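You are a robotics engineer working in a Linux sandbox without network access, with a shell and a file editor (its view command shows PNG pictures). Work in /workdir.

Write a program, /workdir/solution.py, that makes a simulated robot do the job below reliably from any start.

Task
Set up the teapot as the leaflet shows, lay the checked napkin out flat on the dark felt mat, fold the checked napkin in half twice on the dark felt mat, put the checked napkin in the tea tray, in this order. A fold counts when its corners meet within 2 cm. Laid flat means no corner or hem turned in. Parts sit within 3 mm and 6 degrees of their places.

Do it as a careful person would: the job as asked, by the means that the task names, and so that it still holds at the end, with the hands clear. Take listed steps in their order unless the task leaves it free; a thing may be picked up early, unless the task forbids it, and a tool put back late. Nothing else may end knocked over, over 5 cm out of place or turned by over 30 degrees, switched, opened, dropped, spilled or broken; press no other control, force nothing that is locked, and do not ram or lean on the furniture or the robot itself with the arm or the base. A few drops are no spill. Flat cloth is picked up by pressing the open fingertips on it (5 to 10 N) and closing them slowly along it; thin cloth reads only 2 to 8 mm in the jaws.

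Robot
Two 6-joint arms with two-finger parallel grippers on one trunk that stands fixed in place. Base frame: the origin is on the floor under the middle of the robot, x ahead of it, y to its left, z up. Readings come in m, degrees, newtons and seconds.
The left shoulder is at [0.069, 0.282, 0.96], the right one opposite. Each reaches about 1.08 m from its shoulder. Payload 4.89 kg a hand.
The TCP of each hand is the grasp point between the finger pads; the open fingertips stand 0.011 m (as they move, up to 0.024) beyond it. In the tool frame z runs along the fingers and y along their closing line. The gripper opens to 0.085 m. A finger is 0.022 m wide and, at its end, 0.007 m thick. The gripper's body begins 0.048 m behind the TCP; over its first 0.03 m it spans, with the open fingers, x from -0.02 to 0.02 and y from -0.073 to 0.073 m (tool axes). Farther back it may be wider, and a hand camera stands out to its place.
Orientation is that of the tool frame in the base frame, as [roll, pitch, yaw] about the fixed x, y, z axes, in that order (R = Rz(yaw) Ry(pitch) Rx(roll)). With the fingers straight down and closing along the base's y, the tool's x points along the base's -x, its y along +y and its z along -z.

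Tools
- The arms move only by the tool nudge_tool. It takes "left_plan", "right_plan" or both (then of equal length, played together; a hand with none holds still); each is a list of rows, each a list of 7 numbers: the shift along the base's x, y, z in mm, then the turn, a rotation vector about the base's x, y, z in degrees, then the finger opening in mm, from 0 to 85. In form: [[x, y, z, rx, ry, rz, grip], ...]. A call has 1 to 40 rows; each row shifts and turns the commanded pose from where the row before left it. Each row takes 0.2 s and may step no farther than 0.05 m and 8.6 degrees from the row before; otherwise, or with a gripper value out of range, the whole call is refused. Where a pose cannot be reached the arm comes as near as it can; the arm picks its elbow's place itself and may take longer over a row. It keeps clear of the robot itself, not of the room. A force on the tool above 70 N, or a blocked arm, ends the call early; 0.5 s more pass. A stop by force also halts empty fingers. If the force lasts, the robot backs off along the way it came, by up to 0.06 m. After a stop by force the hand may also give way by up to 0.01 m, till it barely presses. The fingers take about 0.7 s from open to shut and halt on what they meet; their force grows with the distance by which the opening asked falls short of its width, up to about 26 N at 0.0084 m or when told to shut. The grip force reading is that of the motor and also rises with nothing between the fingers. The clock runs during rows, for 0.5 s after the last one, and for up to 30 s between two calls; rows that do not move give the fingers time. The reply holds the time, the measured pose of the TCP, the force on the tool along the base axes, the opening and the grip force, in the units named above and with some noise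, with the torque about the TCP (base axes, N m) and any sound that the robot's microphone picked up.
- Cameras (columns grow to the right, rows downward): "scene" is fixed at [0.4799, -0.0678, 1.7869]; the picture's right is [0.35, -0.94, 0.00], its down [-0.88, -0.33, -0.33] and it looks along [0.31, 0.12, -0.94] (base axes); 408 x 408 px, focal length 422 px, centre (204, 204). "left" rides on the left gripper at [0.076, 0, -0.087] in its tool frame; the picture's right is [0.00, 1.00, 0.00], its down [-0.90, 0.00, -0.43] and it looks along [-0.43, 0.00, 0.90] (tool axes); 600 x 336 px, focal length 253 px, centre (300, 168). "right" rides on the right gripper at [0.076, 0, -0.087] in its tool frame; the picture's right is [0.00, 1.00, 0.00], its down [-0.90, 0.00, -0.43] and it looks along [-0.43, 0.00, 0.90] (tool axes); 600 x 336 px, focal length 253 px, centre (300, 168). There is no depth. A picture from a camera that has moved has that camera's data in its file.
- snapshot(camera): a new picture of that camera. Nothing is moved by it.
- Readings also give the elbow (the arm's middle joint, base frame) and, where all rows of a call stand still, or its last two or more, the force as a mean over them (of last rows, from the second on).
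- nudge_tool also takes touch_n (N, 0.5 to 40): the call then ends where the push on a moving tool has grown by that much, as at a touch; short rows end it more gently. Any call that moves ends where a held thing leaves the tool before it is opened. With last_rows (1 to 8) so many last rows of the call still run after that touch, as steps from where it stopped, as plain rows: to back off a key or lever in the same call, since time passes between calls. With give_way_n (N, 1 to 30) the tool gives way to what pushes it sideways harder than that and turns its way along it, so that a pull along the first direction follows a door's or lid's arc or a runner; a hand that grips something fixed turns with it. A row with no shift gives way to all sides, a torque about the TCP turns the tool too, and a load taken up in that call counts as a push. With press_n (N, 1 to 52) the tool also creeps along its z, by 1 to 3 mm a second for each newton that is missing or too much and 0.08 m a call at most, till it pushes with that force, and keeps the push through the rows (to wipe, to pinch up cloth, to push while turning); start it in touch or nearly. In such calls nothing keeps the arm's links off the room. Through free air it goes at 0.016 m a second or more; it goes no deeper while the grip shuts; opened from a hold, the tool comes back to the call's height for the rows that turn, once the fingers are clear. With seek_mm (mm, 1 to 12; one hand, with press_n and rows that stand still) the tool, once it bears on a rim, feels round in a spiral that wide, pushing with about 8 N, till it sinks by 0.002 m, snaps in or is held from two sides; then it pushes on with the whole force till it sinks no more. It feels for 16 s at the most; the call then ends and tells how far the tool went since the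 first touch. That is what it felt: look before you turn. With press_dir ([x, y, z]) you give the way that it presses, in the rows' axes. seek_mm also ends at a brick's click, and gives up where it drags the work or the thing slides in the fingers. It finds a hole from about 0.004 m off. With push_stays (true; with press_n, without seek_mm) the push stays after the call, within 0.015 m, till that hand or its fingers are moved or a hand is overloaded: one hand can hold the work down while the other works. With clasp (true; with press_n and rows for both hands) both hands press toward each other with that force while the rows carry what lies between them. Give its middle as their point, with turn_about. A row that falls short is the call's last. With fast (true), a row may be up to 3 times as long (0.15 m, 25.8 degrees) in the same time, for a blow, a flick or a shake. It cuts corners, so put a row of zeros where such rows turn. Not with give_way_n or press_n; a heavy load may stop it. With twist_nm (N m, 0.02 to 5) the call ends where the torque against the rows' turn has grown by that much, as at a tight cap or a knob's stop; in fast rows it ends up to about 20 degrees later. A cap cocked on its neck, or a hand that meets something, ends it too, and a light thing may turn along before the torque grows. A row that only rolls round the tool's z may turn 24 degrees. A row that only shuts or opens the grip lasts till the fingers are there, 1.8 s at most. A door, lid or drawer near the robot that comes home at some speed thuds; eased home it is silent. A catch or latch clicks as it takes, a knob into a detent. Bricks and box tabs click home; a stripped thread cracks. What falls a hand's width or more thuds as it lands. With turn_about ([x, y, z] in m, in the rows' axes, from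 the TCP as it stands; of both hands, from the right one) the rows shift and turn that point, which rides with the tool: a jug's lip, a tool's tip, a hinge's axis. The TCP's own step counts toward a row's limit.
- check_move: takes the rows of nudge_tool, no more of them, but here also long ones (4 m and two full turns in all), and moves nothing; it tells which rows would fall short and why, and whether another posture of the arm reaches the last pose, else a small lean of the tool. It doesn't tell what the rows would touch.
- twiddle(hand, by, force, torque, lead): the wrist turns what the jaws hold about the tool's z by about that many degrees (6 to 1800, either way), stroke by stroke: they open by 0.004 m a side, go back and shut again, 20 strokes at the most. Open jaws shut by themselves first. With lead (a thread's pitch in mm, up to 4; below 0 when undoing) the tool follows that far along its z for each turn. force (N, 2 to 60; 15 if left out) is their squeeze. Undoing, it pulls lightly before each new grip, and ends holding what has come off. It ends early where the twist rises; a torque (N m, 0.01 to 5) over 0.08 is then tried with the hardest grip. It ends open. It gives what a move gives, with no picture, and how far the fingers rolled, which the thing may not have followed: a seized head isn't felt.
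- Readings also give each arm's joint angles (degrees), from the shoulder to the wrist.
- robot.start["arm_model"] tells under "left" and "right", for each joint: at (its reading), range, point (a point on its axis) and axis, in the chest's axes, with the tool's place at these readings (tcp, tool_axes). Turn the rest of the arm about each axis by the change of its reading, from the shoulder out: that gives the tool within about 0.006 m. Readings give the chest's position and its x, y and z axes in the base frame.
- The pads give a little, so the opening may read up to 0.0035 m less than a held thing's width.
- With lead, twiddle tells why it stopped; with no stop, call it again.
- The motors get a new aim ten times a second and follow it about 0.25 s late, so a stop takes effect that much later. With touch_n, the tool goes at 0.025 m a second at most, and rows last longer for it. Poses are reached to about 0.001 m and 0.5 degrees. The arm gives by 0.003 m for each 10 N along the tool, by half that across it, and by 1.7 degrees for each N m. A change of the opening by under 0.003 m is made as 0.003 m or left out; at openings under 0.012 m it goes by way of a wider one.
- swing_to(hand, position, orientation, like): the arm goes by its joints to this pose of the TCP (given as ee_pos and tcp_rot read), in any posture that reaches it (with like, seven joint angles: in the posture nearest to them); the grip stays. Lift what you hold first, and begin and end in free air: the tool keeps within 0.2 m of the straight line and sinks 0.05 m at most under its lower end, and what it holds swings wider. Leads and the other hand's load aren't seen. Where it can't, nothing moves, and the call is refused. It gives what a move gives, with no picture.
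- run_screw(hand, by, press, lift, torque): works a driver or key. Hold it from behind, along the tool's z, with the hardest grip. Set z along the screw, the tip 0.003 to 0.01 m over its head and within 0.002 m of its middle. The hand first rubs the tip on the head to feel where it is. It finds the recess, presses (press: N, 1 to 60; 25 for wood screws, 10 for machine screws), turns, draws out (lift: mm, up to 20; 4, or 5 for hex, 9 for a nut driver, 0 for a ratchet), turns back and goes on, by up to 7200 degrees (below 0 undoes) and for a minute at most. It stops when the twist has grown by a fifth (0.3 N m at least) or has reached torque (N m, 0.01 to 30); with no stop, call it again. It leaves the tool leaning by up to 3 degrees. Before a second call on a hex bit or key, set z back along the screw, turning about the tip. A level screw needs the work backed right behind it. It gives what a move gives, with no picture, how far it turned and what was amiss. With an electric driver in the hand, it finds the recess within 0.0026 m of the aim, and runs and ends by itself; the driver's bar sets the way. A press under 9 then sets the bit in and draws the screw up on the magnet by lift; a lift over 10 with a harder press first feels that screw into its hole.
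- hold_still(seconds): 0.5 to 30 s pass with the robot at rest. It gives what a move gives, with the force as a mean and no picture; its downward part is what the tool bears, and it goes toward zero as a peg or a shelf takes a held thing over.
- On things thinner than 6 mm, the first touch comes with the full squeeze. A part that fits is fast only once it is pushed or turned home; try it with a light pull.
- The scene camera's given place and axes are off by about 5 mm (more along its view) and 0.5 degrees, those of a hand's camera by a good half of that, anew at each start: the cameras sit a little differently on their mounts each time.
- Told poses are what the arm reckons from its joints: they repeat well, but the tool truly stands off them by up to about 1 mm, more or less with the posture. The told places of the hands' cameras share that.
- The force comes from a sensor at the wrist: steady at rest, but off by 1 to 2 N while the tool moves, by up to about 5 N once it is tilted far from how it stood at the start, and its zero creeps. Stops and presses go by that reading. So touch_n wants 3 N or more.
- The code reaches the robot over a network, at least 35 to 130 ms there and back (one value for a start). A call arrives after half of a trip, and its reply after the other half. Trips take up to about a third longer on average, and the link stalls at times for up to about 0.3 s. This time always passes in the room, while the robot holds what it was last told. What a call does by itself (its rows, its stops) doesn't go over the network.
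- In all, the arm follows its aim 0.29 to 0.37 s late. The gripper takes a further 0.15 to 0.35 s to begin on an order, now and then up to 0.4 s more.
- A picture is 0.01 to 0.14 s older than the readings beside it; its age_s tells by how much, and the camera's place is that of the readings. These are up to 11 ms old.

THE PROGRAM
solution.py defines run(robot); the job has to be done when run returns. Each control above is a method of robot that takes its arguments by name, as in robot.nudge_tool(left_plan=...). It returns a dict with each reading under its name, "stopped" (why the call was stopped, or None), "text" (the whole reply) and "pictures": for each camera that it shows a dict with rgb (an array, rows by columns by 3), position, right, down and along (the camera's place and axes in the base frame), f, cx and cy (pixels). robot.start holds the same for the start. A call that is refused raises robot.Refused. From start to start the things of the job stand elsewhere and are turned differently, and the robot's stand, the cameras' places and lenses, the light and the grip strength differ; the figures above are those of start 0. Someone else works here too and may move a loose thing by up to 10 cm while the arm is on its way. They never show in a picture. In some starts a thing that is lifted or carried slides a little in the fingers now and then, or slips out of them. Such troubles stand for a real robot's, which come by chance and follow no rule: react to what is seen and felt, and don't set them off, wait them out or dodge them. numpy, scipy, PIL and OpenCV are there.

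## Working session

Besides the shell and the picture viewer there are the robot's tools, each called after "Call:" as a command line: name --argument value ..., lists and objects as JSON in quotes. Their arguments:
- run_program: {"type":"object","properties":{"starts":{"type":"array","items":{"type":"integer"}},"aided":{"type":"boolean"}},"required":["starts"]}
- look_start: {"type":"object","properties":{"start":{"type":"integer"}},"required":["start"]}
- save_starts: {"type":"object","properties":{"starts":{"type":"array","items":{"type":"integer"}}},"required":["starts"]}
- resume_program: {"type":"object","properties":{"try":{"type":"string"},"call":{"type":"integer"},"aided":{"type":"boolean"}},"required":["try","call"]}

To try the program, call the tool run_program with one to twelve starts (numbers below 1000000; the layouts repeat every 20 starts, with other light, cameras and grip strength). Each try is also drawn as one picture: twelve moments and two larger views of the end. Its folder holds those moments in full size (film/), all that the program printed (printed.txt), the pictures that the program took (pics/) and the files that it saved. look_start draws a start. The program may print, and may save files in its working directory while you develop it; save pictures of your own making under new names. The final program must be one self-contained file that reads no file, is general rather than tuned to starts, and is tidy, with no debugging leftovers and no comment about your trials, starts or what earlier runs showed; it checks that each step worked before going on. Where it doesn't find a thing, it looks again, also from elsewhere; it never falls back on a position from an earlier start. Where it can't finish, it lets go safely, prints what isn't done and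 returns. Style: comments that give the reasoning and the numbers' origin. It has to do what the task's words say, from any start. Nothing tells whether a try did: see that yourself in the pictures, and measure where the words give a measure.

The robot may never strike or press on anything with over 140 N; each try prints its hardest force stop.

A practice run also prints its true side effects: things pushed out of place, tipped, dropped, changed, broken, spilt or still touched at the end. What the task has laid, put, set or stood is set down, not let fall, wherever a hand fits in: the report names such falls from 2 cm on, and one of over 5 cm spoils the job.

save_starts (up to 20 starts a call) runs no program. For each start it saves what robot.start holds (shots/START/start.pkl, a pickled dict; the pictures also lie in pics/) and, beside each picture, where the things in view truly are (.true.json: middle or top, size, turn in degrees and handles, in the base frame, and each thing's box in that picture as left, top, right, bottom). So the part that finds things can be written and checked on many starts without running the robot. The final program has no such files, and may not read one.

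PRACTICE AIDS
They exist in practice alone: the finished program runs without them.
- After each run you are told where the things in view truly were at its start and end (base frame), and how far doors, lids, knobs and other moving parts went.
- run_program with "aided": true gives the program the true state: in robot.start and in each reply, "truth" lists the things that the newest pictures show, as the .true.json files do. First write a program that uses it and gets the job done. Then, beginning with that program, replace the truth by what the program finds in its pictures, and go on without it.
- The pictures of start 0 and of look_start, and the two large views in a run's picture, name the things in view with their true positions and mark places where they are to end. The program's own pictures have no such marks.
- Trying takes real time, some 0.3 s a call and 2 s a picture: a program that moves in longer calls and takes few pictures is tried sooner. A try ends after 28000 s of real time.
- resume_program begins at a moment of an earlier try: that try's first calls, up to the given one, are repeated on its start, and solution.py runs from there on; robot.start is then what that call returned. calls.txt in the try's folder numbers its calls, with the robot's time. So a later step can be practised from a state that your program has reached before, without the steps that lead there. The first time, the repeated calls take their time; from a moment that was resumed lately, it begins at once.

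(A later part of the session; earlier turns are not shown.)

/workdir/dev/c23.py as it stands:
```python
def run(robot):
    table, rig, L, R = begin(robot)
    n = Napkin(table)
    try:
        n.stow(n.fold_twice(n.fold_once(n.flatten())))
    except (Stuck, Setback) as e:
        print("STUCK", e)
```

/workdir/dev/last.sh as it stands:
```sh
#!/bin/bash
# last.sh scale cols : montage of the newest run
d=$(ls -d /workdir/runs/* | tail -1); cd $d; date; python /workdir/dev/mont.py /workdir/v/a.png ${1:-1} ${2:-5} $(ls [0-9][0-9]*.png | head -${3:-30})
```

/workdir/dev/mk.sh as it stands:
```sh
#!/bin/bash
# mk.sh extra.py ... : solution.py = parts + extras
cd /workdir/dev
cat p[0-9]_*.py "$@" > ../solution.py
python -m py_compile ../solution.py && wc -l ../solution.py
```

```bash
cd /workdir/dev; cat p3_table.py p4_tea.py; tail -5 ../runs/048_start1/calls.txt
```

```text
# ---------------------------------------------------------------- what stands where

PARTS = (GLASS, TEALIGHT, CROSS, POT, INFUSER, LID)  # in the leaflet's order


def note(*words):
    print(*words)


class Table:
    """Knows where things stand, finds them again, and moves the hands safely among them."""

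    def __init__(self, rig):
        self.rig = rig
        self.place = {}                      # thing -> its pose when last seen
        self.level = {}                      # hand -> height of the felt as that arm reckons it
        self.scene_shift = np.zeros(3)       # what the scene camera's findings are off by
        self.front = 0.0                     # x of the table's near edge

    # -- surveying

    def parked(self, hand):
        """Beside and in front of the table, out of the scene camera's sight lines."""
        return tool((hand.base[0] + 0.36, hand.base[1] + hand.side * 0.03, hand.base[2] + 0.05))

    def park(self, *hands):
        for hand in hands or self.rig.hands:
            if np.linalg.norm(hand.pose.p - self.parked(hand).p) > 0.02:
                self.travel(hand, self.parked(hand))

    def scene(self):
        view = self.rig.scene()
        view.camera = view.camera.moved(self.scene_shift)
        return view

    def survey(self):
        """Calibrates the cameras and finds mat, tray, warmer and the loose parts."""
        rig = self.rig
        rig.go({hand: [self.parked(hand)] for hand in rig.hands})
        view = self.scene()
        found = MAT.candidates(view, (0.5, -0.6), (1.1, 0.6), TABLE + MAT_THICK * MM, 1)
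        if not found or found[0][1] < 0.3:
            raise Stuck("the felt mat is not to be seen")
        rough = MAT.fit(view, found[0][0], (10, 10, 0, 0, 0, 5))[0]
        rig.cast = colour_cast(view, rough)
        for hand in rig.hands:
            self.place[MAT] = self.calibrate(hand, rough)
        self.scene_shift = at(self.place[MAT].p - rough.p, 0)
        self.front = self.place[MAT].p[0] - (MAT_HALF + 35) * MM
        view = self.scene()
        middle = self.place[MAT].p
        found = TRAY.candidates(view, middle - (0.3, 0.7, 0), middle + (0.3, 0.7, 0), TABLE, 1)
        if not found or found[0][1] < 0.3:
            raise Stuck("the tea tray is not to be seen")
        self.place[TRAY] = TRAY.fit(view, found[0][0], (10, 10, 0, 0, 0, 5))[0]
        for thing in (WARMER, *PARTS):
            self.spot(thing, view)

    def calibrate(self, hand, mat):
        """Looks at the mat from two sides: the fingers tell the camera's mount, the mat's
        edges (a 36 cm square) its place and height, the felt the colour cast."""
        pictures = [self.rig.robot.start["pictures"][hand.name]]
        for yaw, back, lean in ((-20, 0.12, 0), (-50, 0.17, 15)):
            hand.go(tool(mat.p - back * toward(hand.side * yaw) + 0.24 * UP, hand.side * yaw, lean), rest=1)
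            pictures.append(hand.picture())
        hand.go(self.parked(hand))
        mount, share = camera_on_tool(pictures)
        if share > 0.5:
            hand.mount = mount
        views = [hand.view(picture) for picture in pictures[1:]]
        fits = [MAT.fit(view, mat, (15, 15, 5, 0, 0, 3), reaches=(16, 8, 4, 2, 1.5, 1.5))[0] for view in views]
        mat = upright(np.mean([fit.p for fit in fits], axis=0), fits[0].yaw)
        hand.cast = colour_cast(views[0], mat)
        self.level[hand] = mat.p[2]
        note("cal", hand.name, share, mount.p - CAMERA.p, [f.p for f in fits], hand.cast)
        return mat

    def ground(self, xy, hand=None):
        """Height of what lies under xy: felt, tray or bare table."""
        felt = self.level[hand or self.rig.right]
        if np.all(np.abs(self.place[TRAY].into(at(xy, 0))[:2]) < TRAY_INSIDE * MM):
            return felt + (TRAY_FLOOR - MAT_THICK) * MM
        if np.all(np.abs(self.place[MAT].into(at(xy, 0))[:2]) < MAT_HALF * MM):
            return felt
        return felt - MAT_THICK * MM

    def spot(self, thing, view):
        """Looks for a thing in a scene picture, first where it last was. Tells whether it was found."""
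        middle, last = self.place[MAT].p, self.place.get(thing)
        # Wood is as warm as amber glass, and the leaflet's drawings are as blue as the warmer.
        least = 0.7 if thing is GLASS else 0.45
        if last:
            for pose, score in thing.candidates(view, last.p - 0.008, last.p + 0.008, middle[2], 1):
                if score > least and abs(wrap(pose.yaw - last.yaw, 90 if thing is CROSS else 180)) * thing.turns < 10:
                    return True
        for pose, score in thing.candidates(view, middle - (0.25, 0.65, 0), middle + (0.25, 0.6, 0), middle[2], 8):
            if score > least and (thing is not WARMER or self.ground(pose.p) > self.ground(middle)):
                self.place[thing] = upright(at(pose.p, self.ground(pose.p)), pose.yaw)
                return True
        return False

    def others(self, thing):
        return [(other, pose) for other, pose in self.place.items() if other is not thing and other.solid.any()]

    def measure(self, thing, view, near, radius, z=None):
        """The thing's exact pose in a hand's picture, searched within `radius` of `near`, or None."""
        best, best_share = None, 0.55
        for rough, score in thing.candidates(view, near - radius, near + radius, near[2] if z is None else z, 3):
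            if score < 0.2 or best_share > 0.75:
                break
            for flip in (0, 180) if thing is POT else (0,):  # from afar, spout and handle look alike
                pose, share = thing.fit(view, upright(rough.p, rough.yaw + flip), (5, 5, 2, 3, 3, 5 * thing.turns),
                                        self.others(thing), reaches=(6, 4, 2.5, 1.5, 1.5))
                if share > best_share:
                    best, best_share = pose, share
        note("measure", thing.name, None if best is None else (best.p, best.yaw, best.tilt), best_share)
        return best

    def refit(self, thing, view, pose):
        """The exact pose of a thing that is known to a few millimetres, or None if it is not there."""
        best, best_share = None, 0.45
        for shift in np.array([(0, 0, 0), (0, 0, -1), (1, 0, 0), (-1, 0, 0), (0, 1, 0), (0, -1, 0), (0, 0, 1)]) * 2.5 * MM:
            fit, share = thing.fit(view, pose, (3, 3, 3, 3, 3, 4 * thing.turns), self.others(thing),
                                   reaches=(5, 3, 2, 1.5, 1.5), start=pose.moved(shift))
            if share > best_share + 0.02:
                best, best_share = fit, share
            if best_share > 0.85:
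                break
        note("refit", thing.name, None if best is None else ((best.p - pose.p) / MM, wrap(best.yaw - pose.yaw), best.tilt), best_share)
        return best

    def search(self, thing):
        """Looks the table over with the hands' cameras for a part that the scene camera does not show."""
        middle = self.place[MAT].p
        for hand, aside in ((self.rig.right, 0.0), (self.rig.right, -0.28), (self.rig.left, 0.12), (self.rig.left, 0.35)):
            for ahead in (-0.1, 0.08):
                spot = middle + (ahead, aside, 0)
                self.travel(hand, tool(spot + (-0.05, 0, 0.17), 0, 5))
                view = hand.view()
                pose = self.measure(thing, view, spot, 0.2, self.ground(spot, hand))
                if pose:
                    self.place[thing] = pose
                    return
            self.park(hand)
        raise Stuck(f"the {thing.name} is not to be found")

    # -- keeping clear

    def posts(self, skip=()):
        return np.concatenate([thing.posts_at(pose) for thing, pose in self.place.items() if thing not in skip])

    def clearance(self, points, posts):
        """Least distance from the points to the posts, or to the leaflet that leans back
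        from about 8 cm behind the mat."""
        middle = self.place[MAT].p
        leaflet = middle[0] + (MAT_HALF + 70) * MM + 0.4 * (points[:, 2] - middle[2]) - points[:, 0]
        low, high = points.min(0) - 0.1, points.max(0) + 0.1
        posts = posts[np.all((posts[:, :2] > low[:2]) & (posts[:, :2] < high[:2]), axis=1)]
        gaps = np.maximum(np.linalg.norm(points[:, None, :2] - posts[:, :2], axis=2) - posts[:, 2],
                          points[:, None, 2] - posts[:, 3])
        return min(gaps.min(initial=0.1), leaflet.min())

    def route(self, start, via, goal, points, posts, margin):
        """Poses from start by way of `via` to goal, each raised as far as the posts ask, and those raises."""
        run = np.cumsum([0, apart(start.p, via), apart(via, goal.p) + 1e-6])
        shares = np.linspace(0, 1, int(max(run[2] / 0.015, swept_angle(start, goal) / 6, abs(start.p[2] - goal.p[2]) / 0.02)) + 2)
        poses = between(start, goal, shares)
        raises = []
        for pose, share in zip(poses, shares):
            pose.p[:2] = [np.interp(share * run[2], run, corners) for corners in zip(start.p[:2], via, goal.p[:2])]
            spots = pose.out(points)
            near = posts[np.linalg.norm(posts[:, :2] - pose.p[:2], axis=1) < 0.2 + posts[:, 2]]
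            over = np.linalg.norm(spots[:, None, :2] - near[:, :2], axis=2) < near[:, 2] + margin
            raises.append((near[:, 3] + 0.6 * margin - spots[:, 2:])[over].max(initial=0))
        # The arm rounds corners, so it climbs two steps early and not much steeper than 45 degrees.
        steps = np.abs(np.subtract.outer(*[np.arange(len(poses))] * 2))
        raises = (np.array(raises) - 0.02 * np.maximum(steps - 1, 0)).max(1)
        return [pose.raised(height) for pose, height in zip(poses, raises)], raises

    def travel(self, hand, goal, load=None, skip=(), land=True):
        """Goes to `goal` over or round what stands about; without `land` it stays above what is there.

        A load (points in the tool frame) goes slowly and by the lowest way, so that it does
        not fall far if it slips. Returns why the move stopped early, or None.
        """
        start, posts, points = hand.pose, self.posts(skip), gripper_points(hand.opening)
        vias, margin, speed = [start.p[:2]], 25 * MM, 0.22
        if load is not None:
            points, margin, speed = np.concatenate([points, load]), 14 * MM, 0.1
            middle, way = (start.p + goal.p) / 2, goal.p - start.p
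            vias += [(middle + along * way + aside * unit(np.cross(UP, way)))[:2]
                     for along in (-0.5, -0.25, 0, 0.25, 0.5) for aside in (-0.18, -0.12, -0.06, 0.06, 0.12, 0.18)]

        def cost(route):
            poses, raises = route
            lengths = np.linalg.norm(np.diff([pose.p for pose in poses], axis=0), axis=1)
            beyond = min(pose.p[0] for pose in poses) < min(start.p[0], goal.p[0], self.front + 0.04) - 0.01
            return lengths @ (1 + (raises[1:] / 0.025) ** 2) + 10 * beyond + 10 * (not hand.reaches(*poses, spare=0))

        poses, raises = min((self.route(start, via, goal, points, posts, margin) for via in vias), key=cost)
        legs = [[poses[0]]] * bool(raises[0] > 3 * MM) + [poses[1:]] + [[goal]] * bool(land and raises[-1] > 0)
        for leg in legs:
            stopped = hand.go(*leg, speed=speed)
            if stopped:
                return stopped
        return None


# ---------------------------------------------------------------- setting up the teapot

class Step:
    """One panel of the leaflet. Lengths in mm.

    on, seat: what the part goes on and how far above that its foot ends; entry: how far above
    the seat it first meets an edge; width: what the jaws read on it; tips: how far above its
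    foot the lowest corner of the fingertips goes; lean: the most that the tool may lean at the
    seat; turns: the turns against the warmer that are right, if it is not round.
    """

    def __init__(self, on, seat, entry, width, tips, lean, turns=None):
        self.on, self.seat, self.entry, self.width = on, seat * MM, entry * MM, width
        self.tips, self.lean, self.turns = tips * MM, lean, turns


STEPS = {GLASS: Step(WARMER, seat=6, entry=3, width=46.8, tips=4.5, lean=20),
         TEALIGHT: Step(GLASS, seat=3, entry=10, width=38, tips=8, lean=20),
         CROSS: Step(WARMER, seat=35.5, entry=8.5, width=4, tips=3, lean=25, turns=(0, 90, 180, 270)),
         POT: Step(WARMER, seat=49.5, entry=0.5, width=6.5, tips=70.5, lean=15, turns=(-90,)),
         INFUSER: Step(POT, seat=25.5, entry=50.5, width=55, tips=49.5, lean=25),
         LID: Step(INFUSER, seat=53, entry=7, width=17, tips=16.5, lean=25)}
PLAY = 16.0        # the jaws open this much wider than the part, mm
LOOK = 55 * MM     # a picture from this far back shows the whole part clear of the fingers
CARRY = 10 * MM    # how high things are carried where the way is free


class Grasp:
    """A way to take a part: the tool's pose in the part's frame."""

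    def __init__(self, thing, pose, yaw, lean, side=0):
        step = STEPS[thing]
        self.thing, self.yaw, self.lean, self.side = thing, yaw, lean, side
        point = (step.tips + 11 * MM * abs(np.sin(np.radians(lean))) * (thing is not POT)) * UP
        if thing is CROSS:  # by one arm, clear of the two that cross it
            point = point - 22 * MM * toward(yaw) * (-1 if lean < 0 else 1)
        if thing is POT:  # the belly is wider than the jaws, so by the rim, one finger inside
            point = point + 26.3 * MM * side * toward(yaw + 90)
        level = upright(pose.p, pose.yaw)
        self.tool = level.inverse() @ tips_at(pose.p + point, step.width, yaw, lean)

    def at(self, pose):
        return upright(pose.p, pose.yaw) @ self.tool

    def again(self, pose, planned):
        """The same grasp on the part as it was measured from close by."""
        turn = wrap(pose.yaw - planned.yaw, 90) if self.thing is CROSS else 0
        return Grasp(self.thing, pose, self.yaw + turn, self.lean, self.side)


def backed(pose, distance=LOOK):
    return pose.moved(-distance * pose.R[:, 2])


def outline_points(thing):
    """Points round a thing's foot, for carrying it clear of others."""
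    return np.concatenate([circle(r / MM, 0, 12 if r > 15 * MM else 4) + (x, y, 0) for x, y, r, _ in thing.posts])


class TeaSet:
    """Builds the set up in the leaflet's order. Only the right arm reaches the warmer."""

    def __init__(self, table):
        self.table, self.rig, self.place = table, table.rig, table.place
        self.seated = [WARMER]

    def set_up(self):
        self.measure_warmer()
        for thing in PARTS:
            for _ in range(10):  # a part takes one move, or up to three with relays; the rest are second tries
                if self.move(*self.approach(thing)):
                    self.seated.append(thing)
                    break
            else:
                raise Stuck(f"the {thing.name} is not in its place")
        self.table.park()

    def measure_warmer(self):
        hand = self.rig.right
        if WARMER not in self.place:
            raise Stuck("the warmer is not to be seen")
        rough = self.place[WARMER]
        for aside in (0, 25, -25):
            yaw = heading(rough.p - hand.base) + aside
            self.table.travel(hand, backed(tips_at(rough.p + 0.05 * UP - 0.02 * toward(yaw), OPEN, yaw, 10), 0.04))
            view = hand.view()
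            found = self.table.measure(WARMER, view, rough.p, 0.03)
            if found:
                # The notches, found by trying them all round, say how the cross and the spout lie.
                points, tangents = segments(WARMER.bars, 3)
                turns = [upright(found.p, yaw) for yaw in np.arange(-45, 45, 1.0)]
                scores = [view.edge_strength(*view.normals(turn.out(points)[None], tangents @ turn.R.T), 0.7).mean()
                          for turn in turns]
                self.place[WARMER] = WARMER.fit(view, turns[int(np.argmax(scores))], (2, 2, 2, 0, 0, 1), reaches=(2, 1.5, 1.5))[0]
                note("warmer", self.place[WARMER].p, self.place[WARMER].yaw, np.sort(scores)[[-1, -8]])
                return
        raise Stuck("the warmer is not to be made out")

    def seat(self, thing, turn=0.0):
        step = STEPS[thing]
        return upright(self.place[step.on].p + step.seat * UP, self.place[WARMER].yaw + turn)

    def sits(self, thing, pose):
        """Within 2 mm and 4 degrees, which leaves 1 mm and 2 degrees for the error of measuring.
        Heights are measured less well, but a part that has caught on an edge stands 3 mm higher or more."""
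        seat, turns = self.seat(thing), STEPS[thing].turns
        askew = min(abs(wrap(pose.yaw - seat.yaw - turn)) for turn in turns) if turns else 0
        note("sits", thing.name, (pose.p - seat.p) / MM, askew, pose.tilt)
        return apart(pose.p, seat.p) < 2 * MM and -4 * MM < pose.p[2] - seat.p[2] < 2.5 * MM and max(askew, pose.tilt) < 4

    # -- planning

    def grasps(self, thing, hand, without=None):
        """The grasps that this hand reaches with room to spare, the best first."""
        pose = self.place[thing]
        step, azimuth = STEPS[thing], heading(pose.p - hand.base)
        yaws = wrap(pose.yaw + np.arange(0, 360, 90)) if thing is CROSS else wrap(azimuth + np.arange(-150, 151, 15))
        points = gripper_points(step.width + PLAY)
        skip = [thing, without] + [other for other in self.seated if other is not WARMER or thing not in (GLASS, TEALIGHT)]
        posts, ground = self.table.posts(skip), self.table.ground(pose.p, hand)
        found = []
        for yaw, lean, side in itertools.product(yaws, range(0, 41, 5), (1, -1) if thing is POT else (0,)):
            # Leaning only serves the reach, so it is always away from the robot.
            lean *= 1 if abs(wrap(yaw - azimuth)) <= 90 else -1
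            grasp = Grasp(thing, pose, yaw, lean, side)
            goal = grasp.at(pose)
            if hand.reaches(goal, goal.raised(0.02), backed(goal)) and abs(lean) <= (30 if thing is POT else 40):
                room = min(self.table.clearance(tool_pose.out(points), posts) for tool_pose in (goal, backed(goal, LOOK / 2)))
                if room > 3 * MM and goal.out(points[-27:])[:, 2].min() > ground + 10 * MM:
                    found.append((abs(lean) / 10 + abs(wrap(yaw - azimuth)) / 60 + 3 * ramp(room, 20 * MM, 0), grasp))
        return [grasp for _, grasp in sorted(found, key=lambda pair: pair[0])]

    def way_in(self, grasp):
        """The part's pose in its seat with which the right arm gets it there in this grasp, or None."""
        hand, thing = self.rig.right, grasp.thing
        step = STEPS[thing]
        if abs(grasp.lean) > step.lean:
            return None
        turns = step.turns
        if turns is None:
            ahead = heading(self.seat(thing).p - hand.base) - yaw_and_swing(grasp.tool)[0] - self.place[WARMER].yaw
            turns = [ahead] if grasp.lean >= 0 else [ahead + 150, ahead - 150]
        for turn in turns:
            goal = grasp.at(self.seat(thing, turn))
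            if hand.reaches(goal, goal.raised(step.entry + 0.01), goal.raised(0.035), spare=8 * MM):
                return self.seat(thing, turn)
        return None

    def relay(self, thing, wanted):
        """(hand, grasp, place): the shortest move of a part to a free place on the mat that `wanted` likes."""
        pose, posts, points = self.place[thing], self.table.posts([thing]), gripper_points(STEPS[thing].width + PLAY)
        options = [(hand, grasp) for hand in self.rig.hands for grasp in self.grasps(thing, hand)[:4]]
        steps = np.arange(-0.12, 0.121, 0.02)
        spots = [self.place[MAT].out((x, y, 0)) for x in steps for y in steps]
        for spot in sorted(spots, key=lambda spot: apart(spot, pose.p)) if options else ():
            for turn in (0, 45, -45) if thing is POT else (0,):
                goal = upright(spot, pose.yaw + turn)
                if self.table.clearance(goal.out(outline_points(thing)), posts) < 20 * MM or not wanted(goal):
                    continue
                for hand, grasp in sorted(options, key=lambda option: abs(option[1].lean)):
                    goal = upright(at(spot, self.table.level[hand]), goal.yaw)
                    held = grasp.at(goal)
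                    if hand.reaches(held, backed(held)) and self.table.clearance(held.out(points), posts) > 10 * MM:
                        return hand, grasp, goal
        return None

    def plan(self, thing):
        """The next move for this part: into its seat, else nearer, else a neighbour out of the way."""
        pose, right = self.place[thing], self.rig.right
        for grasp in self.grasps(thing, right):
            seat = self.way_in(grasp)
            if seat:
                return right, grasp, seat
        move = self.relay(thing, lambda goal: apart(goal.p, right.base) < 0.87 and apart(goal.p, pose.p) > 0.03)
        others = [other for other in PARTS if other is not thing and other in self.place and other not in self.seated]
        for other in sorted(others, key=lambda other: apart(self.place[other].p, pose.p))[:2]:
            if move:
                break
            points = gripper_points(STEPS[thing].width + PLAY)
            needs = [grasp.at(pose).out(points) for hand in self.rig.hands for grasp in self.grasps(thing, hand, other)[:6]]
            move = self.relay(other, lambda goal: any(self.table.clearance(need, other.posts_at(goal)) > 15 * MM
                                                      for need in needs))
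        if not move:
            raise Stuck(f"no hand gets at the {thing.name}")
        return move

    # -- doing

    def find_loose(self):
        """Finds the parts that are still to go in anew: someone may have moved them."""
        self.table.park()
        view = self.table.scene()
        for thing in PARTS:
            if thing not in self.seated and not self.on_warmer(thing) and not self.table.spot(thing, view):
                self.place.pop(thing, None)

    def on_warmer(self, thing):
        return thing in self.place and apart(self.place[thing].p, self.place[WARMER].p) < 0.04

    def approach(self, thing):
        """Plans the next move and brings the hand to where it sees the part lie as planned."""
        for attempt in range(8):
            if not self.on_warmer(thing) and (attempt == 0 or thing not in self.place):
                self.find_loose()
            if thing not in self.place:
                self.table.search(thing)
            hand, grasp, goal = self.plan(thing)
            part, planned = grasp.thing, self.place[grasp.thing]
            self.table.park(*(other for other in self.rig.hands if other is not hand))
            hand.set_grip(STEPS[part].width + PLAY)
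            self.table.travel(hand, backed(grasp.at(planned)))
            view = hand.view()
            if self.on_warmer(part):
                pose = self.table.refit(part, view, planned)
            else:
                pose = self.table.measure(part, view, planned.p, 0.025, self.table.ground(planned.p, hand))
            if pose is None:
                del self.place[part]
                self.place.pop(thing, None)
                continue
            self.place[part] = pose
            turn = wrap(pose.yaw - planned.yaw, 90 if part is CROSS else 360) * part.turns
            if apart(pose.p, planned.p) < 10 * MM and abs(turn) < 10:
                return hand, grasp.again(pose, planned), goal
        raise Stuck(f"the {thing.name} is not to be found")

    def holds(self, hand, thing):
        """The pads give by up to 3.5 mm; empty jaws go on to 9 mm under the width, or shut."""
        width = STEPS[thing].width
        return max(width - 5, 1.5) < hand.opening < width + 4

    def let_go(self, hand, thing):
        hand.set_grip(STEPS[thing].width + 12)
        hand.go(backed(hand.pose, 0.02), speed=0.05)
        hand.go(backed(hand.pose, LOOK - 0.02), speed=0.1, rest=1)

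    def in_hand(self, hand, thing, held):
        """The part's pose in the tool frame; it shifts as the jaws close and may slide later."""
        view = hand.view()
        pose = self.table.refit(thing, view, view.gripper @ held)
        return held if pose is None else view.gripper.inverse() @ pose

    def move(self, hand, grasp, goal):
        """Takes a part and puts it at `goal`. Tells whether it then sits in its seat."""
        thing, step = grasp.thing, STEPS[grasp.thing]
        into_seat = apart(goal.p, self.place[WARMER].p) < 0.02
        start = grasp.at(self.place[thing])
        hand.go(backed(start, 0.02), speed=0.1)
        hand.settle(backed(start, 0.02), within=0.5 * MM)
        if not hand.go(start, touch_n=5):
            hand.set_grip(step.width - 9)  # 9 mm short gives the full squeeze
        note("take", thing.name, hand.name, grasp.yaw, grasp.lean, hand.opening, self.rig.reading["stopped"])
        if not self.holds(hand, thing):
            self.let_go(hand, thing)
            return False

        # A steep grip on the pot's rim does not last, so on the mat the pot only skims the felt.
        lift = 3 * MM if thing is POT and not into_seat else CARRY
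        hand.go(start.raised(lift), speed=0.04, rest=1)
        held = self.in_hand(hand, thing, grasp.tool.inverse())
        over = grasp.at(goal).raised(lift)
        self.table.travel(hand, over, held.out(outline_points(thing)), skip=[thing], land=not into_seat)
        if self.holds(hand, thing):
            if into_seat:
                self.insert(hand, thing, held, goal)
            else:
                hand.go(over.raised(-lift - 3 * MM), speed=0.01, touch_n=4)
        arrived = self.holds(hand, thing)
        last = hand.pose @ held
        self.let_go(hand, thing)
        if arrived and not into_seat:
            self.place[thing] = upright(last.p, last.yaw)
            return False
        pose = self.table.refit(thing, hand.view(), goal) if apart(last.p, goal.p) < 0.03 else None
        if pose is None:
            del self.place[thing]
            return False
        self.place[thing] = pose
        return into_seat and self.sits(thing, pose)

    def insert(self, hand, thing, held, seat):
        """Lowers the held part into its seat; where it meets an edge it tries a little to each side."""
        step = STEPS[thing]
        for aside in np.array([(0, 0), (0, 0), (1, 0), (-1, 0), (0, 1), (0, -1)]) * 1.3 * MM:
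            held = self.in_hand(hand, thing, held)
            goal = seat.moved(at(aside, 0)) @ held.inverse()
            above = goal.raised(step.entry + 3 * MM)
            hand.go(above.raised(max(0, hand.pose.p[2] - above.p[2])), above, speed=0.06)
            hand.settle(above)
            hand.go(goal.raised(-2.5 * MM), speed=0.01, touch_n=4)
            gap = hand.pose.p[2] - goal.p[2]
            note("insert", thing.name, "gap", gap / MM, "tilt", (hand.pose @ held).tilt, "slack", hand.slack(above))
            # The fingers meet the glass's rim 2 mm before the tealight is down.
            if gap < (4.5 if thing is TEALIGHT else 2.0) * MM or not self.holds(hand, thing):
                return
            hand.go(above, speed=0.03, rest=1)
        hand.go(goal, speed=0.01, touch_n=4)
238 413.4 s nudge_tool
239 418.1 s nudge_tool
240 422.9 s nudge_tool
241 424.0 s nudge_tool
242 424.0 s snapshot
```

```bash
cd /workdir/dev; cat p2_things.py; cat mont.py
```

```text
# ---------------------------------------------------------------- the things and how to find them
# Sizes are in mm, measured in calibrated close-ups. A thing's frame has its origin in the
# middle of its foot and z up; the pot's x runs toward its handle.

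def circle(radius, z, count=24):
    angle = np.arange(count) * 2 * np.pi / count
    return np.c_[radius * np.cos(angle), radius * np.sin(angle), np.full(count, z)] * MM


def rectangle(half_x, half_y, z):
    corners = np.array([(half_x, half_y, z), (-half_x, half_y, z), (-half_x, -half_y, z), (half_x, -half_y, z)])
    return np.stack([corners, np.roll(corners, -1, axis=0)], 1) * MM


def resampled(line, step):
    line = np.array(line, float)
    run = np.r_[0, np.cumsum(np.linalg.norm(np.diff(line, axis=0), axis=1))]
    return np.stack([np.interp(np.arange(step / 2, run[-1], step), run, column) for column in line.T], 1)


def curve(corners):
    """A smooth (r, z) line through the corners, in steps of 0.05 mm."""
    r, z = np.array(corners, float).T
    heights = np.arange(z[0], z[-1], 0.05)
    return np.c_[CubicSpline(z, r)(heights), heights]


class Thing:
    """The shape and colours of something rigid.

    section: its cut through the axis as (r, z) corners; rings: circular edges (r, z);
    flanks: curved sides as (r, z) lines from the bottom up; tubes: (x, z, radius) lines;
    bars: straight edges; probes: (points, colour, wanted) for the rough search;
    posts: (x, y, radius, top) cylinders that enclose it, for clearance checks.
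    """

    def __init__(self, name, probes, posts=(), section=None, rings=(), flanks=(), tubes=(), bars=None,
                 yaws=(0.0,), grid=3.0):
        self.name, self.probes, self.rings, self.bars, self.yaws = name, probes, rings, bars, yaws
        self.grid, self.posts = grid * MM, np.array(posts).reshape(-1, 4) * MM
        self.flanks = [curve(flank) * MM for flank in flanks]
        self.tubes = [resampled(tube, 3.5) * MM for tube in tubes]
        self.solid = np.zeros((200, 140), np.uint8)  # half-millimetre cells, z by r
        if section is not None:
            cv2.fillPoly(self.solid, [np.round(np.array(section) * 2).astype(np.int32)], 1)
            self.solid = cv2.erode(self.solid, np.ones((3, 3)))
        self.turns = len(yaws) > 1

    def posts_at(self, pose):
        feet = pose.out(self.posts[:, :3] * (1, 1, 0))
        return np.c_[feet[:, :2], self.posts[:, 2], feet[:, 2] + self.posts[:, 3]]

    def blocks(self, points, eye):
        """Which points this thing hides from the eye, all in its own frame."""
        way = points[:, None] + unit(eye - points)[:, None] * np.arange(2, 120, 1.5)[:, None] * MM
        r, z = np.hypot(way[..., 0], way[..., 1]) * 2 / MM, way[..., 2] * 2 / MM
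        inside = (z >= 0) & (self.solid[np.clip(z, 0, 199).astype(int), np.minimum(r, 139).astype(int)] > 0)
        for tube in self.tubes:
            for x, height, radius in tube[::2]:
                inside |= np.linalg.norm(way - (x, 0, height), axis=-1) < radius - 1 * MM
        return inside.any(1)

    def edges(self, eye):
        """Points and tangents of the edges and silhouettes that face the eye, in its own frame."""
        found = [] if self.bars is None else [segments(self.bars, int(np.clip(apart(*self.bars[0]) / (4 * MM), 4, 40)))]
        for radius, z in self.rings:
            points = circle(radius, z, 48)
            found.append((points, unit(np.cross(UP, points))))
        for flank in self.flanks:
            dr, dz = unit(np.gradient(flank, axis=0)).T
            cosine = (flank[:, 0] + dr * (eye[2] - flank[:, 1]) / np.maximum(dz, 1e-3)) / apart(eye, (0, 0))
            real = np.abs(cosine) < 1
            for side in (1, -1) if real.any() else ():
                angle = np.radians(heading(eye)) + side * np.arccos(cosine[real])
                out = np.c_[np.cos(angle), np.sin(angle), 0 * angle]
                points = out * flank[real, :1] + UP * flank[real, 1:]
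                tangents = unit(np.cross(out * dz[real, None] - UP * dr[real, None], eye - points))
                run = np.r_[0, np.cumsum(np.linalg.norm(np.diff(points, axis=0), axis=1))]
                spaced = np.unique(run // (3 * MM), return_index=True)[1]
                found.append((points[spaced], tangents[spaced]))
        for tube in self.tubes:
            middle = np.c_[tube[:, 0], 0 * tube[:, 0], tube[:, 1]]
            along = unit(np.gradient(middle, axis=0))
            found += [(middle + side * tube[:, 2:] * unit(np.cross(along, eye - middle)), along) for side in (1, -1)]
        points, tangents = map(np.concatenate, zip(*found))
        seen = ~self.blocks(points, eye)
        return points[seen], tangents[seen]

    def fit(self, view, pose, spread, others=(), **how):
        """fit_pose for this thing; `others` are (thing, pose) pairs that may hide parts of it."""
        def outline(now):
            points, tangents = self.edges(now.into(view.camera.p))
            seen = view.shows(now.out(points))
            for thing, place in others:
                seen &= ~thing.blocks(place.into(now.out(points)), place.into(view.camera.p))
            return points[seen], tangents[seen]

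        return fit_pose(view, outline, pose, spread, **how)

    def likeness(self, view, places, R):
        """0 to 1 for each of the places: how well the colours there fit this thing."""
        score = np.ones(len(places))
        for points, colour, wanted in self.probes:
            alive = np.flatnonzero(score > 0.08)
            score[score <= 0.08] = 0
            if len(alive):
                spots = places[alive, None] + points @ R.T
                if colour == "edge":
                    pixels, normals = view.normals(spots, np.cross(UP, points) @ R.T / MM / 25)
                    share = ramp(view.edge_strength(pixels, normals, 1.0).mean(1), 0.0, 0.6)
                else:
                    share = view.sample(view.colour(colour), view.pixel(spots)).mean(1)
                score[alive] *= share if wanted else 1 - share
        return score

    def candidates(self, view, low, high, z, count=4):
        """The likeliest upright poses with the foot at height z, between the corners low and high."""
        x, y = np.meshgrid(np.arange(low[0], high[0], self.grid), np.arange(low[1], high[1], self.grid))
        places = np.c_[x.ravel(), y.ravel(), np.full(x.size, z)]
        first, colour, _ = self.probes[0]  # the first probe does not depend on the turn: a quick sieve
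        places = places[view.sample(view.colour(colour), view.pixel(places[:, None] + first)).mean(1) > 0.3]
        scores = np.array([self.likeness(view, places, turned(yaw * UP)) for yaw in self.yaws])
        found = []
        while len(found) < count and scores.size and scores.max() > 0:
            turn, place = np.unravel_index(scores.argmax(), scores.shape)
            found.append((upright(places[place], self.yaws[turn]), scores.max()))
            scores[:, np.linalg.norm(places - places[place], axis=1) < 15 * MM] = 0
        return found


def spokes(radii, z, beside=0.0):
    """Points along the four arms of the cross, or that far beside them."""
    arm = np.array([(r, side * beside, z) for r in radii for side in ((1, -1) if beside else (0,))]) * MM
    return np.concatenate([arm @ turned(yaw * UP).T for yaw in (0, 90, 180, 270)])


def line_points(*points):
    return np.array(points, float) * MM


NOTCH = np.array([[(50.3, y, 44), (55.3, y, 44)] for y in (3.7, -3.7)])
WARMER = Thing("warmer",
               probes=[(circle(53, 44, 12), "blue", True), (circle(25, 30, 12), "blue", True),
                       (circle(80, 20), "blue", False), (circle(56, 44), "edge", True)],
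               section=[(0, 0), (56, 0), (56, 44), (50, 44), (50, 6), (0, 6)], rings=[(55.9, 44), (49.8, 44)],
               flanks=[[(55.9, 6), (55.9, 42)]],
               bars=np.concatenate([NOTCH @ turned(yaw * UP).T for yaw in (0, 90, 180, 270)]) * MM,
               posts=[(*circle(53, 0, 48)[k, :2] / MM, 4, 44) for k in range(48)])
GLASS = Thing("tealight glass",
              probes=[(circle(14, 11, 8), "warm", True), (circle(21, 12, 16), "warm", True),
                      (circle(40, 6, 8)[::2], "white", False), (circle(23.4, 12), "edge", True)],
              section=[(0, 0), (22, 0), (23.4, 2), (23.4, 13), (20.5, 13), (20.5, 3), (0, 3)],
              rings=[(23.4, 13), (20.5, 13), (23.4, 2.2), (20.5, 2.6)], flanks=[[(23.4, 2), (23.4, 13)]],
              posts=[(0, 0, 23.5, 13)])
TEALIGHT = Thing("tealight",
                 probes=[(circle(7, 16, 6), "white", True), (circle(15, 16, 12), "white", True),
                         (circle(27, 16, 16), "white", False), (circle(19, 16), "edge", True)],
                 section=[(0, 0), (19, 0), (19, 16), (0, 16)], rings=[(19, 16), (19, 0.5)],
                 flanks=[[(19, 1), (19, 15)]], posts=[(0, 0, 19, 16)])
CROSS = Thing("warmer cross",
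              probes=[(circle(1, 14, 3), "line", True), (spokes((12, 20, 28), 14), "line", True),
                      (spokes((38, 46, 55), 14), "line", True), (spokes((22, 45), 14, 12), "line", False),
                      (spokes((72,), 14), "line", False)],
              bars=np.concatenate([np.array([[(6, y, 14), (59, y, 14)] for y in (2, -2)]) @ turned(yaw * UP).T
                                   for yaw in (0, 90, 180, 270)]) * MM,
              posts=[(*p[:2] / MM, 5, 14) for p in spokes(range(0, 57, 8), 0)], yaws=np.arange(0, 90, 4.0), grid=2.0)
POT_SIDE = [(31.5, 2.4), (42.5, 8.4), (46.5, 16.4), (49.3, 27.4), (48.4, 38.4), (45.4, 50.4), (37.3, 62.4)]
POT = Thing("teapot",
            probes=[(circle(38, 62, 12), "blue", True), (circle(14, 76, 8), "blue", False),
                    (circle(25, 76), "edge", True), (circle(110, 40, 12), "blue", False),
                    (line_points((58, 0, 60), (66, 0, 60), (74, 0, 58), (80, 0, 45)), "blue", True),
                    (line_points((-60, 0, 32), (-68, 0, 42), (-75, 0, 56), (-81, 0, 66)), "blue", True),
                    (line_points((68, 16, 60), (68, -16, 60), (-72, 18, 48), (-72, -18, 48)), "blue", False)],
            section=[(0, 0), *POT_SIDE, (30, 69), (28, 76), (25, 76), (25, 68), (45, 40), (40, 8), (0, 4)],
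            rings=[(25, 76)], flanks=[POT_SIDE],
            tubes=[[(46, 58.2, 5.6), (66.8, 60.3, 5.6), (74.7, 56.6, 5.6), (78.4, 50.6, 5.6), (79.4, 35.9, 5.6),
                    (74.8, 26.5, 5.6), (69.8, 24, 5.6), (52, 20.9, 5.6)],
                   [(-53.4, 26.8, 9.1), (-66.2, 34.6, 7.8), (-69.5, 40.4, 7.2), (-73.7, 57.1, 5.8), (-83.8, 69.7, 4.9)]],
            posts=[(0, 0, 50, 50), (0, 0, 44, 62), (0, 0, 32, 76), (55, 0, 7, 65), (67, 0, 7, 65), (79, 0, 7, 62),
                   (-58, 0, 10, 42), (-70, 0, 8, 60), (-81, 0, 7, 75)], yaws=np.arange(0, 360, 6.0))
INFUSER = Thing("tea infuser",
                probes=[(circle(24.5, 60, 12), "grey", True), (circle(12, 60, 8), "grey", True),
                        (circle(24.5, 60), "line", True), (circle(27.5, 60), "edge", True),
                        (circle(21.7, 60), "edge", True), (circle(38, 60, 12), "blue", False)],
                section=[(0, 0), (21, 0), (23.8, 3), (23.8, 50), (27.5, 50.5), (27.5, 60), (21.7, 60), (21.7, 4), (0, 4)],
                rings=[(27.5, 60.2), (21.7, 60.2), (27.5, 50.5), (23.8, 3)], flanks=[[(23.8, 4), (23.8, 48)]],
                posts=[(0, 0, 27.5, 60)], grid=2.0)
LID = Thing("teapot lid",
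            probes=[(circle(10, 20, 6), "blue", True), (circle(22, 12, 12), "blue", True),
                    (circle(38, 10, 16), "blue", False), (circle(28, 10), "edge", True)],
            section=[(0, 0), (20, 0), (20, 6), (28, 7), (28, 10.3), (6.5, 16), (8.5, 28), (7, 33), (0, 33)],
            rings=[(28, 10.3)], flanks=[[(6.6, 17), (8.6, 27), (8.2, 31)]], posts=[(0, 0, 28, 14), (0, 0, 9, 33)])

MAT_HALF, MAT_THICK = 180.0, 3.0
MAT = Thing("felt mat",
            probes=[(circle(120, 0, 12), "felt", True), (segments(rectangle(168, 168, 0), 8)[0], "felt", True),
                    (segments(rectangle(192, 192, 0), 8)[0], "felt", False)],
            bars=rectangle(MAT_HALF, MAT_HALF, 0), yaws=np.arange(-45, 45, 5.0), grid=8.0)
TRAY_FLOOR, TRAY_INSIDE = 6.0, np.array([186.0, 111.0])
TRAY = Thing("tea tray",
             probes=[(circle(60, 6, 12), "warm", True), (segments(rectangle(185, 110, 24), 8)[0], "warm", True),
                     (segments(rectangle(215, 138, 10), 8)[0], "warm", False)],
             bars=rectangle(194, 119, 21), yaws=np.arange(-90, 90, 5.0), grid=8.0,
             posts=[(*p[:2] / MM, 7, 24) for p in segments(rectangle(190, 115, 0), 36)[0]])


def colour_cast(view, mat):
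    """The tint that a camera gives the grey felt."""
    x, y = np.meshgrid(*[np.linspace(-0.16, 0.16, 25)] * 2)
    points = mat.out(np.c_[x.ravel(), y.ravel(), 0 * x.ravel()])
    pixels = view.pixel(points[view.shows(points)])[None]
    return tuple(float(np.median(view.sample(tint, pixels))) + old for tint, old in zip(view.tint(), view.cast))
#!/usr/bin/env python3
"""mont.py out.png scale cols [-r] files..."""
import sys, cv2, numpy as np, os
out, sc, cols = sys.argv[1], float(sys.argv[2]), int(sys.argv[3])
fs = sys.argv[4:]; rot = '-r' in fs; fs=[f for f in fs if f!='-r']
ims=[]
for f in fs:
    im=cv2.imread(f)
    if rot and im.shape[1]==600: im=cv2.rotate(im,cv2.ROTATE_180)
    im=cv2.resize(im,None,fx=sc,fy=sc,interpolation=cv2.INTER_CUBIC if sc>1 else cv2.INTER_AREA)
    cv2.putText(im,os.path.basename(f)[:-4],(5,16),0,0.5,(0,255,255),1)
    ims.append(im)
H=max(i.shape[0] for i in ims); W=max(i.shape[1] for i in ims)
rows=(len(ims)+cols-1)//cols
M=np.zeros((rows*H,cols*W,3),np.uint8)
for k,i in enumerate(ims): M[k//cols*H:k//cols*H+i.shape[0],k%cols*W:k%cols*W+i.shape[1]]=i
cv2.imwrite(out,M)
```

```bash
cd /workdir/dev; ./mk.sh dbg.py cx.py c23.py
```

```text
2010 ../solution.py
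```

Call:
resume_program --try "048_start1" --call 242 --aided true

```text
start 1: the program ran to its end; ended at 625 s after 108 calls; force stops 0; side effects: none; picture: runs/049_start1/film.png
truly, at the start (base frame, m): tealight glass middle [0.716, -0.19, 0.749], turned 104.0 degrees; tealight middle [0.701, -0.1, 0.751], turned 128.0 degrees; warmer cross middle [0.724, 0.044, 0.75], turned -48.0 degrees; teapot middle [0.907, 0.044, 0.781], turned 112.0 degrees; tea infuser middle [0.791, -0.19, 0.773], turned -86.0 degrees; teapot lid middle [0.853, -0.113, 0.759], turned 176.0 degrees; checked napkin middle [0.797, 0.299, 0.758], its own corners [[0.742, 0.395, 0.757], [0.775, 0.283, 0.741], [0.828, 0.185, 0.741], [0.843, 0.395, 0.741]], 33% lying open; dark felt mat top [0.828, -0.03, 0.743], turned 180.0 degrees; tea tray top [0.843, -0.36, 0.746], turned 180.0 degrees; tea tray middle [0.843, -0.36, 0.752], turned -90.0 degrees
truly, at the end (base frame, m): tealight glass middle [0.97, -0.36, 0.758], turned 74.0 degrees; tealight middle [0.97, -0.36, 0.764], turned 105.0 degrees; warmer cross middle [0.97, -0.361, 0.789], turned -90.0 degrees; teapot middle [0.97, -0.358, 0.834], turned -90.0 degrees; tea infuser middle [0.971, -0.359, 0.852], turned -100.0 degrees; teapot lid middle [0.972, -0.359, 0.891], turned 159.0 degrees; checked napkin middle [0.751, -0.36, 0.751], its own corners [[0.804, -0.276, 0.754], [0.809, -0.298, 0.749], [0.798, -0.304, 0.759], [0.797, -0.272, 0.747]], 27% lying open; dark felt mat top [0.828, -0.03, 0.743], turned 180.0 degrees; tea tray top [0.843, -0.36, 0.746], turned 180.0 degrees; tea tray middle [0.843, -0.36, 0.752], turned -90.0 degrees; tea warmer middle [0.971, -0.36, 0.768], turned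 -90.0 degrees
4(0.9451663189296005)]
08drag t 486.6 open 0.99 K [[670, 133, 743], [675, -143, 749], [951, -138, 746], [945, 134, 746]] tips [[692, 116, 744], [691, -129, 745]] w [0.0, 0.0]
10look t 494.6 open 0.99 top 0.756 K [[669, 133, 747], [676, -139, 756], [951, -138, 746], [945, 134, 746]] near 272.0 all 391.0
flat? 0.973 0.275 0.008 True [np.float64(0.95), np.float64(0.94), np.float64(0.96), np.float64(0.94)] 0
11touch t 507.9 open 0.99 K [[669, 133, 747], [676, -139, 756], [951, -138, 746], [945, 134, 746]] tips [[808, 117, 745], [813, -125, 745]] w [45.6, 44.8]
shut [('left', 2.0, 20.7), ('right', 2.0, 20.8)]
13drape t 523.3 open 0.17 K [[775, 171, 773], [975, -6, 773], [1001, 5, 777], [794, 187, 777]] tips [[793, 164, 891], [980, 13, 891]] w [2.0, 2.0]
14look t 540.8 open 0.51 top 0.758 K [[745, 131, 744], [959, -39, 744], [962, -43, 744], [746, 130, 745]] near 5.0 all 278.0
folded? [0.1416 0.2808] 0.496 50.541 [ 0.8113 -0.0065  0.7435]
15drag t 550.5 open 0.52 K [[745, 128, 744], [957, -40, 744], [954, -42, 749], [747, 124, 745]] tips [[420, 450, 987], [781, -43, 745]] w [16.0, 70.8]
16close t 554.8 open 0.52 top 0.754 K [[745, 128, 744], [957, -40, 744], [955, -42, 748], [747, 124, 745]] near 5.0 all 270.0
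edge right [-1.2675 -0.6914 -0.165 ]
17close t 561.3 open 0.52 top 0.754 K [[745, 128, 744], [957, -40, 744], [955, -42, 748], [747, 124, 745]] near 5.0 all 270.0
edge left [6.5815 7.0099 7.391 ]
18touch t 565.5 open 0.52 K [[745, 128, 744], [957, -40, 744], [956, -42, 747], [747, 125, 745]] tips [[846, 36, 748], [774, -52, 747]] w [48.4, 48.4]
shut [('right', 2.0, 20.7), ('left', 2.8, 20.6)]
20f2 t 573.3 open 0.46 K [[760, 120, 744], [946, -31, 744], [943, -37, 744], [760, 114, 745]] tips [[845, 35, 748], [774, -51, 748]] w [2.8, 2.0]
22drape t 579.4 open 0.08 K [[964, -7, 766], [958, -19, 769], [978, -14, 777], [953, -10, 770]] tips [[953, -11, 892], [953, -122, 892]] w [2.8, 2.0]
23look t 596.4 open 0.27 top 0.76 K [[906, -7, 744], [906, -14, 745], [901, -14, 749], [896, -9, 744]] near 9.0 all 11.0
folded? [0.1475 0.1476] 0.262 87.15 [ 0.8337 -0.0766  0.7435]
24touch t 602.9 open 0.27 K [[906, -7, 744], [906, -14, 745], [901, -14, 749], [896, -9, 744]] tips [[420, 450, 986], [773, -131, 746]] w [15.7, 66.1]
shut [('right', 2.5, 20.7)]
25look t 624.9 open 0.27 top 0.779 K [[804, -276, 754], [809, -298, 749], [798, -304, 759], [797, -272, 747]] near 16.0 all 34.0
folded? [0.1443 0.1618] 0.254 13.525 [ 0.7542 -0.3664  0.7465]
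STUCK the corners do not meet
```

```bash
/workdir/dev/last.sh 0.8 6 36
```

```text
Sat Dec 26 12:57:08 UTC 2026
```

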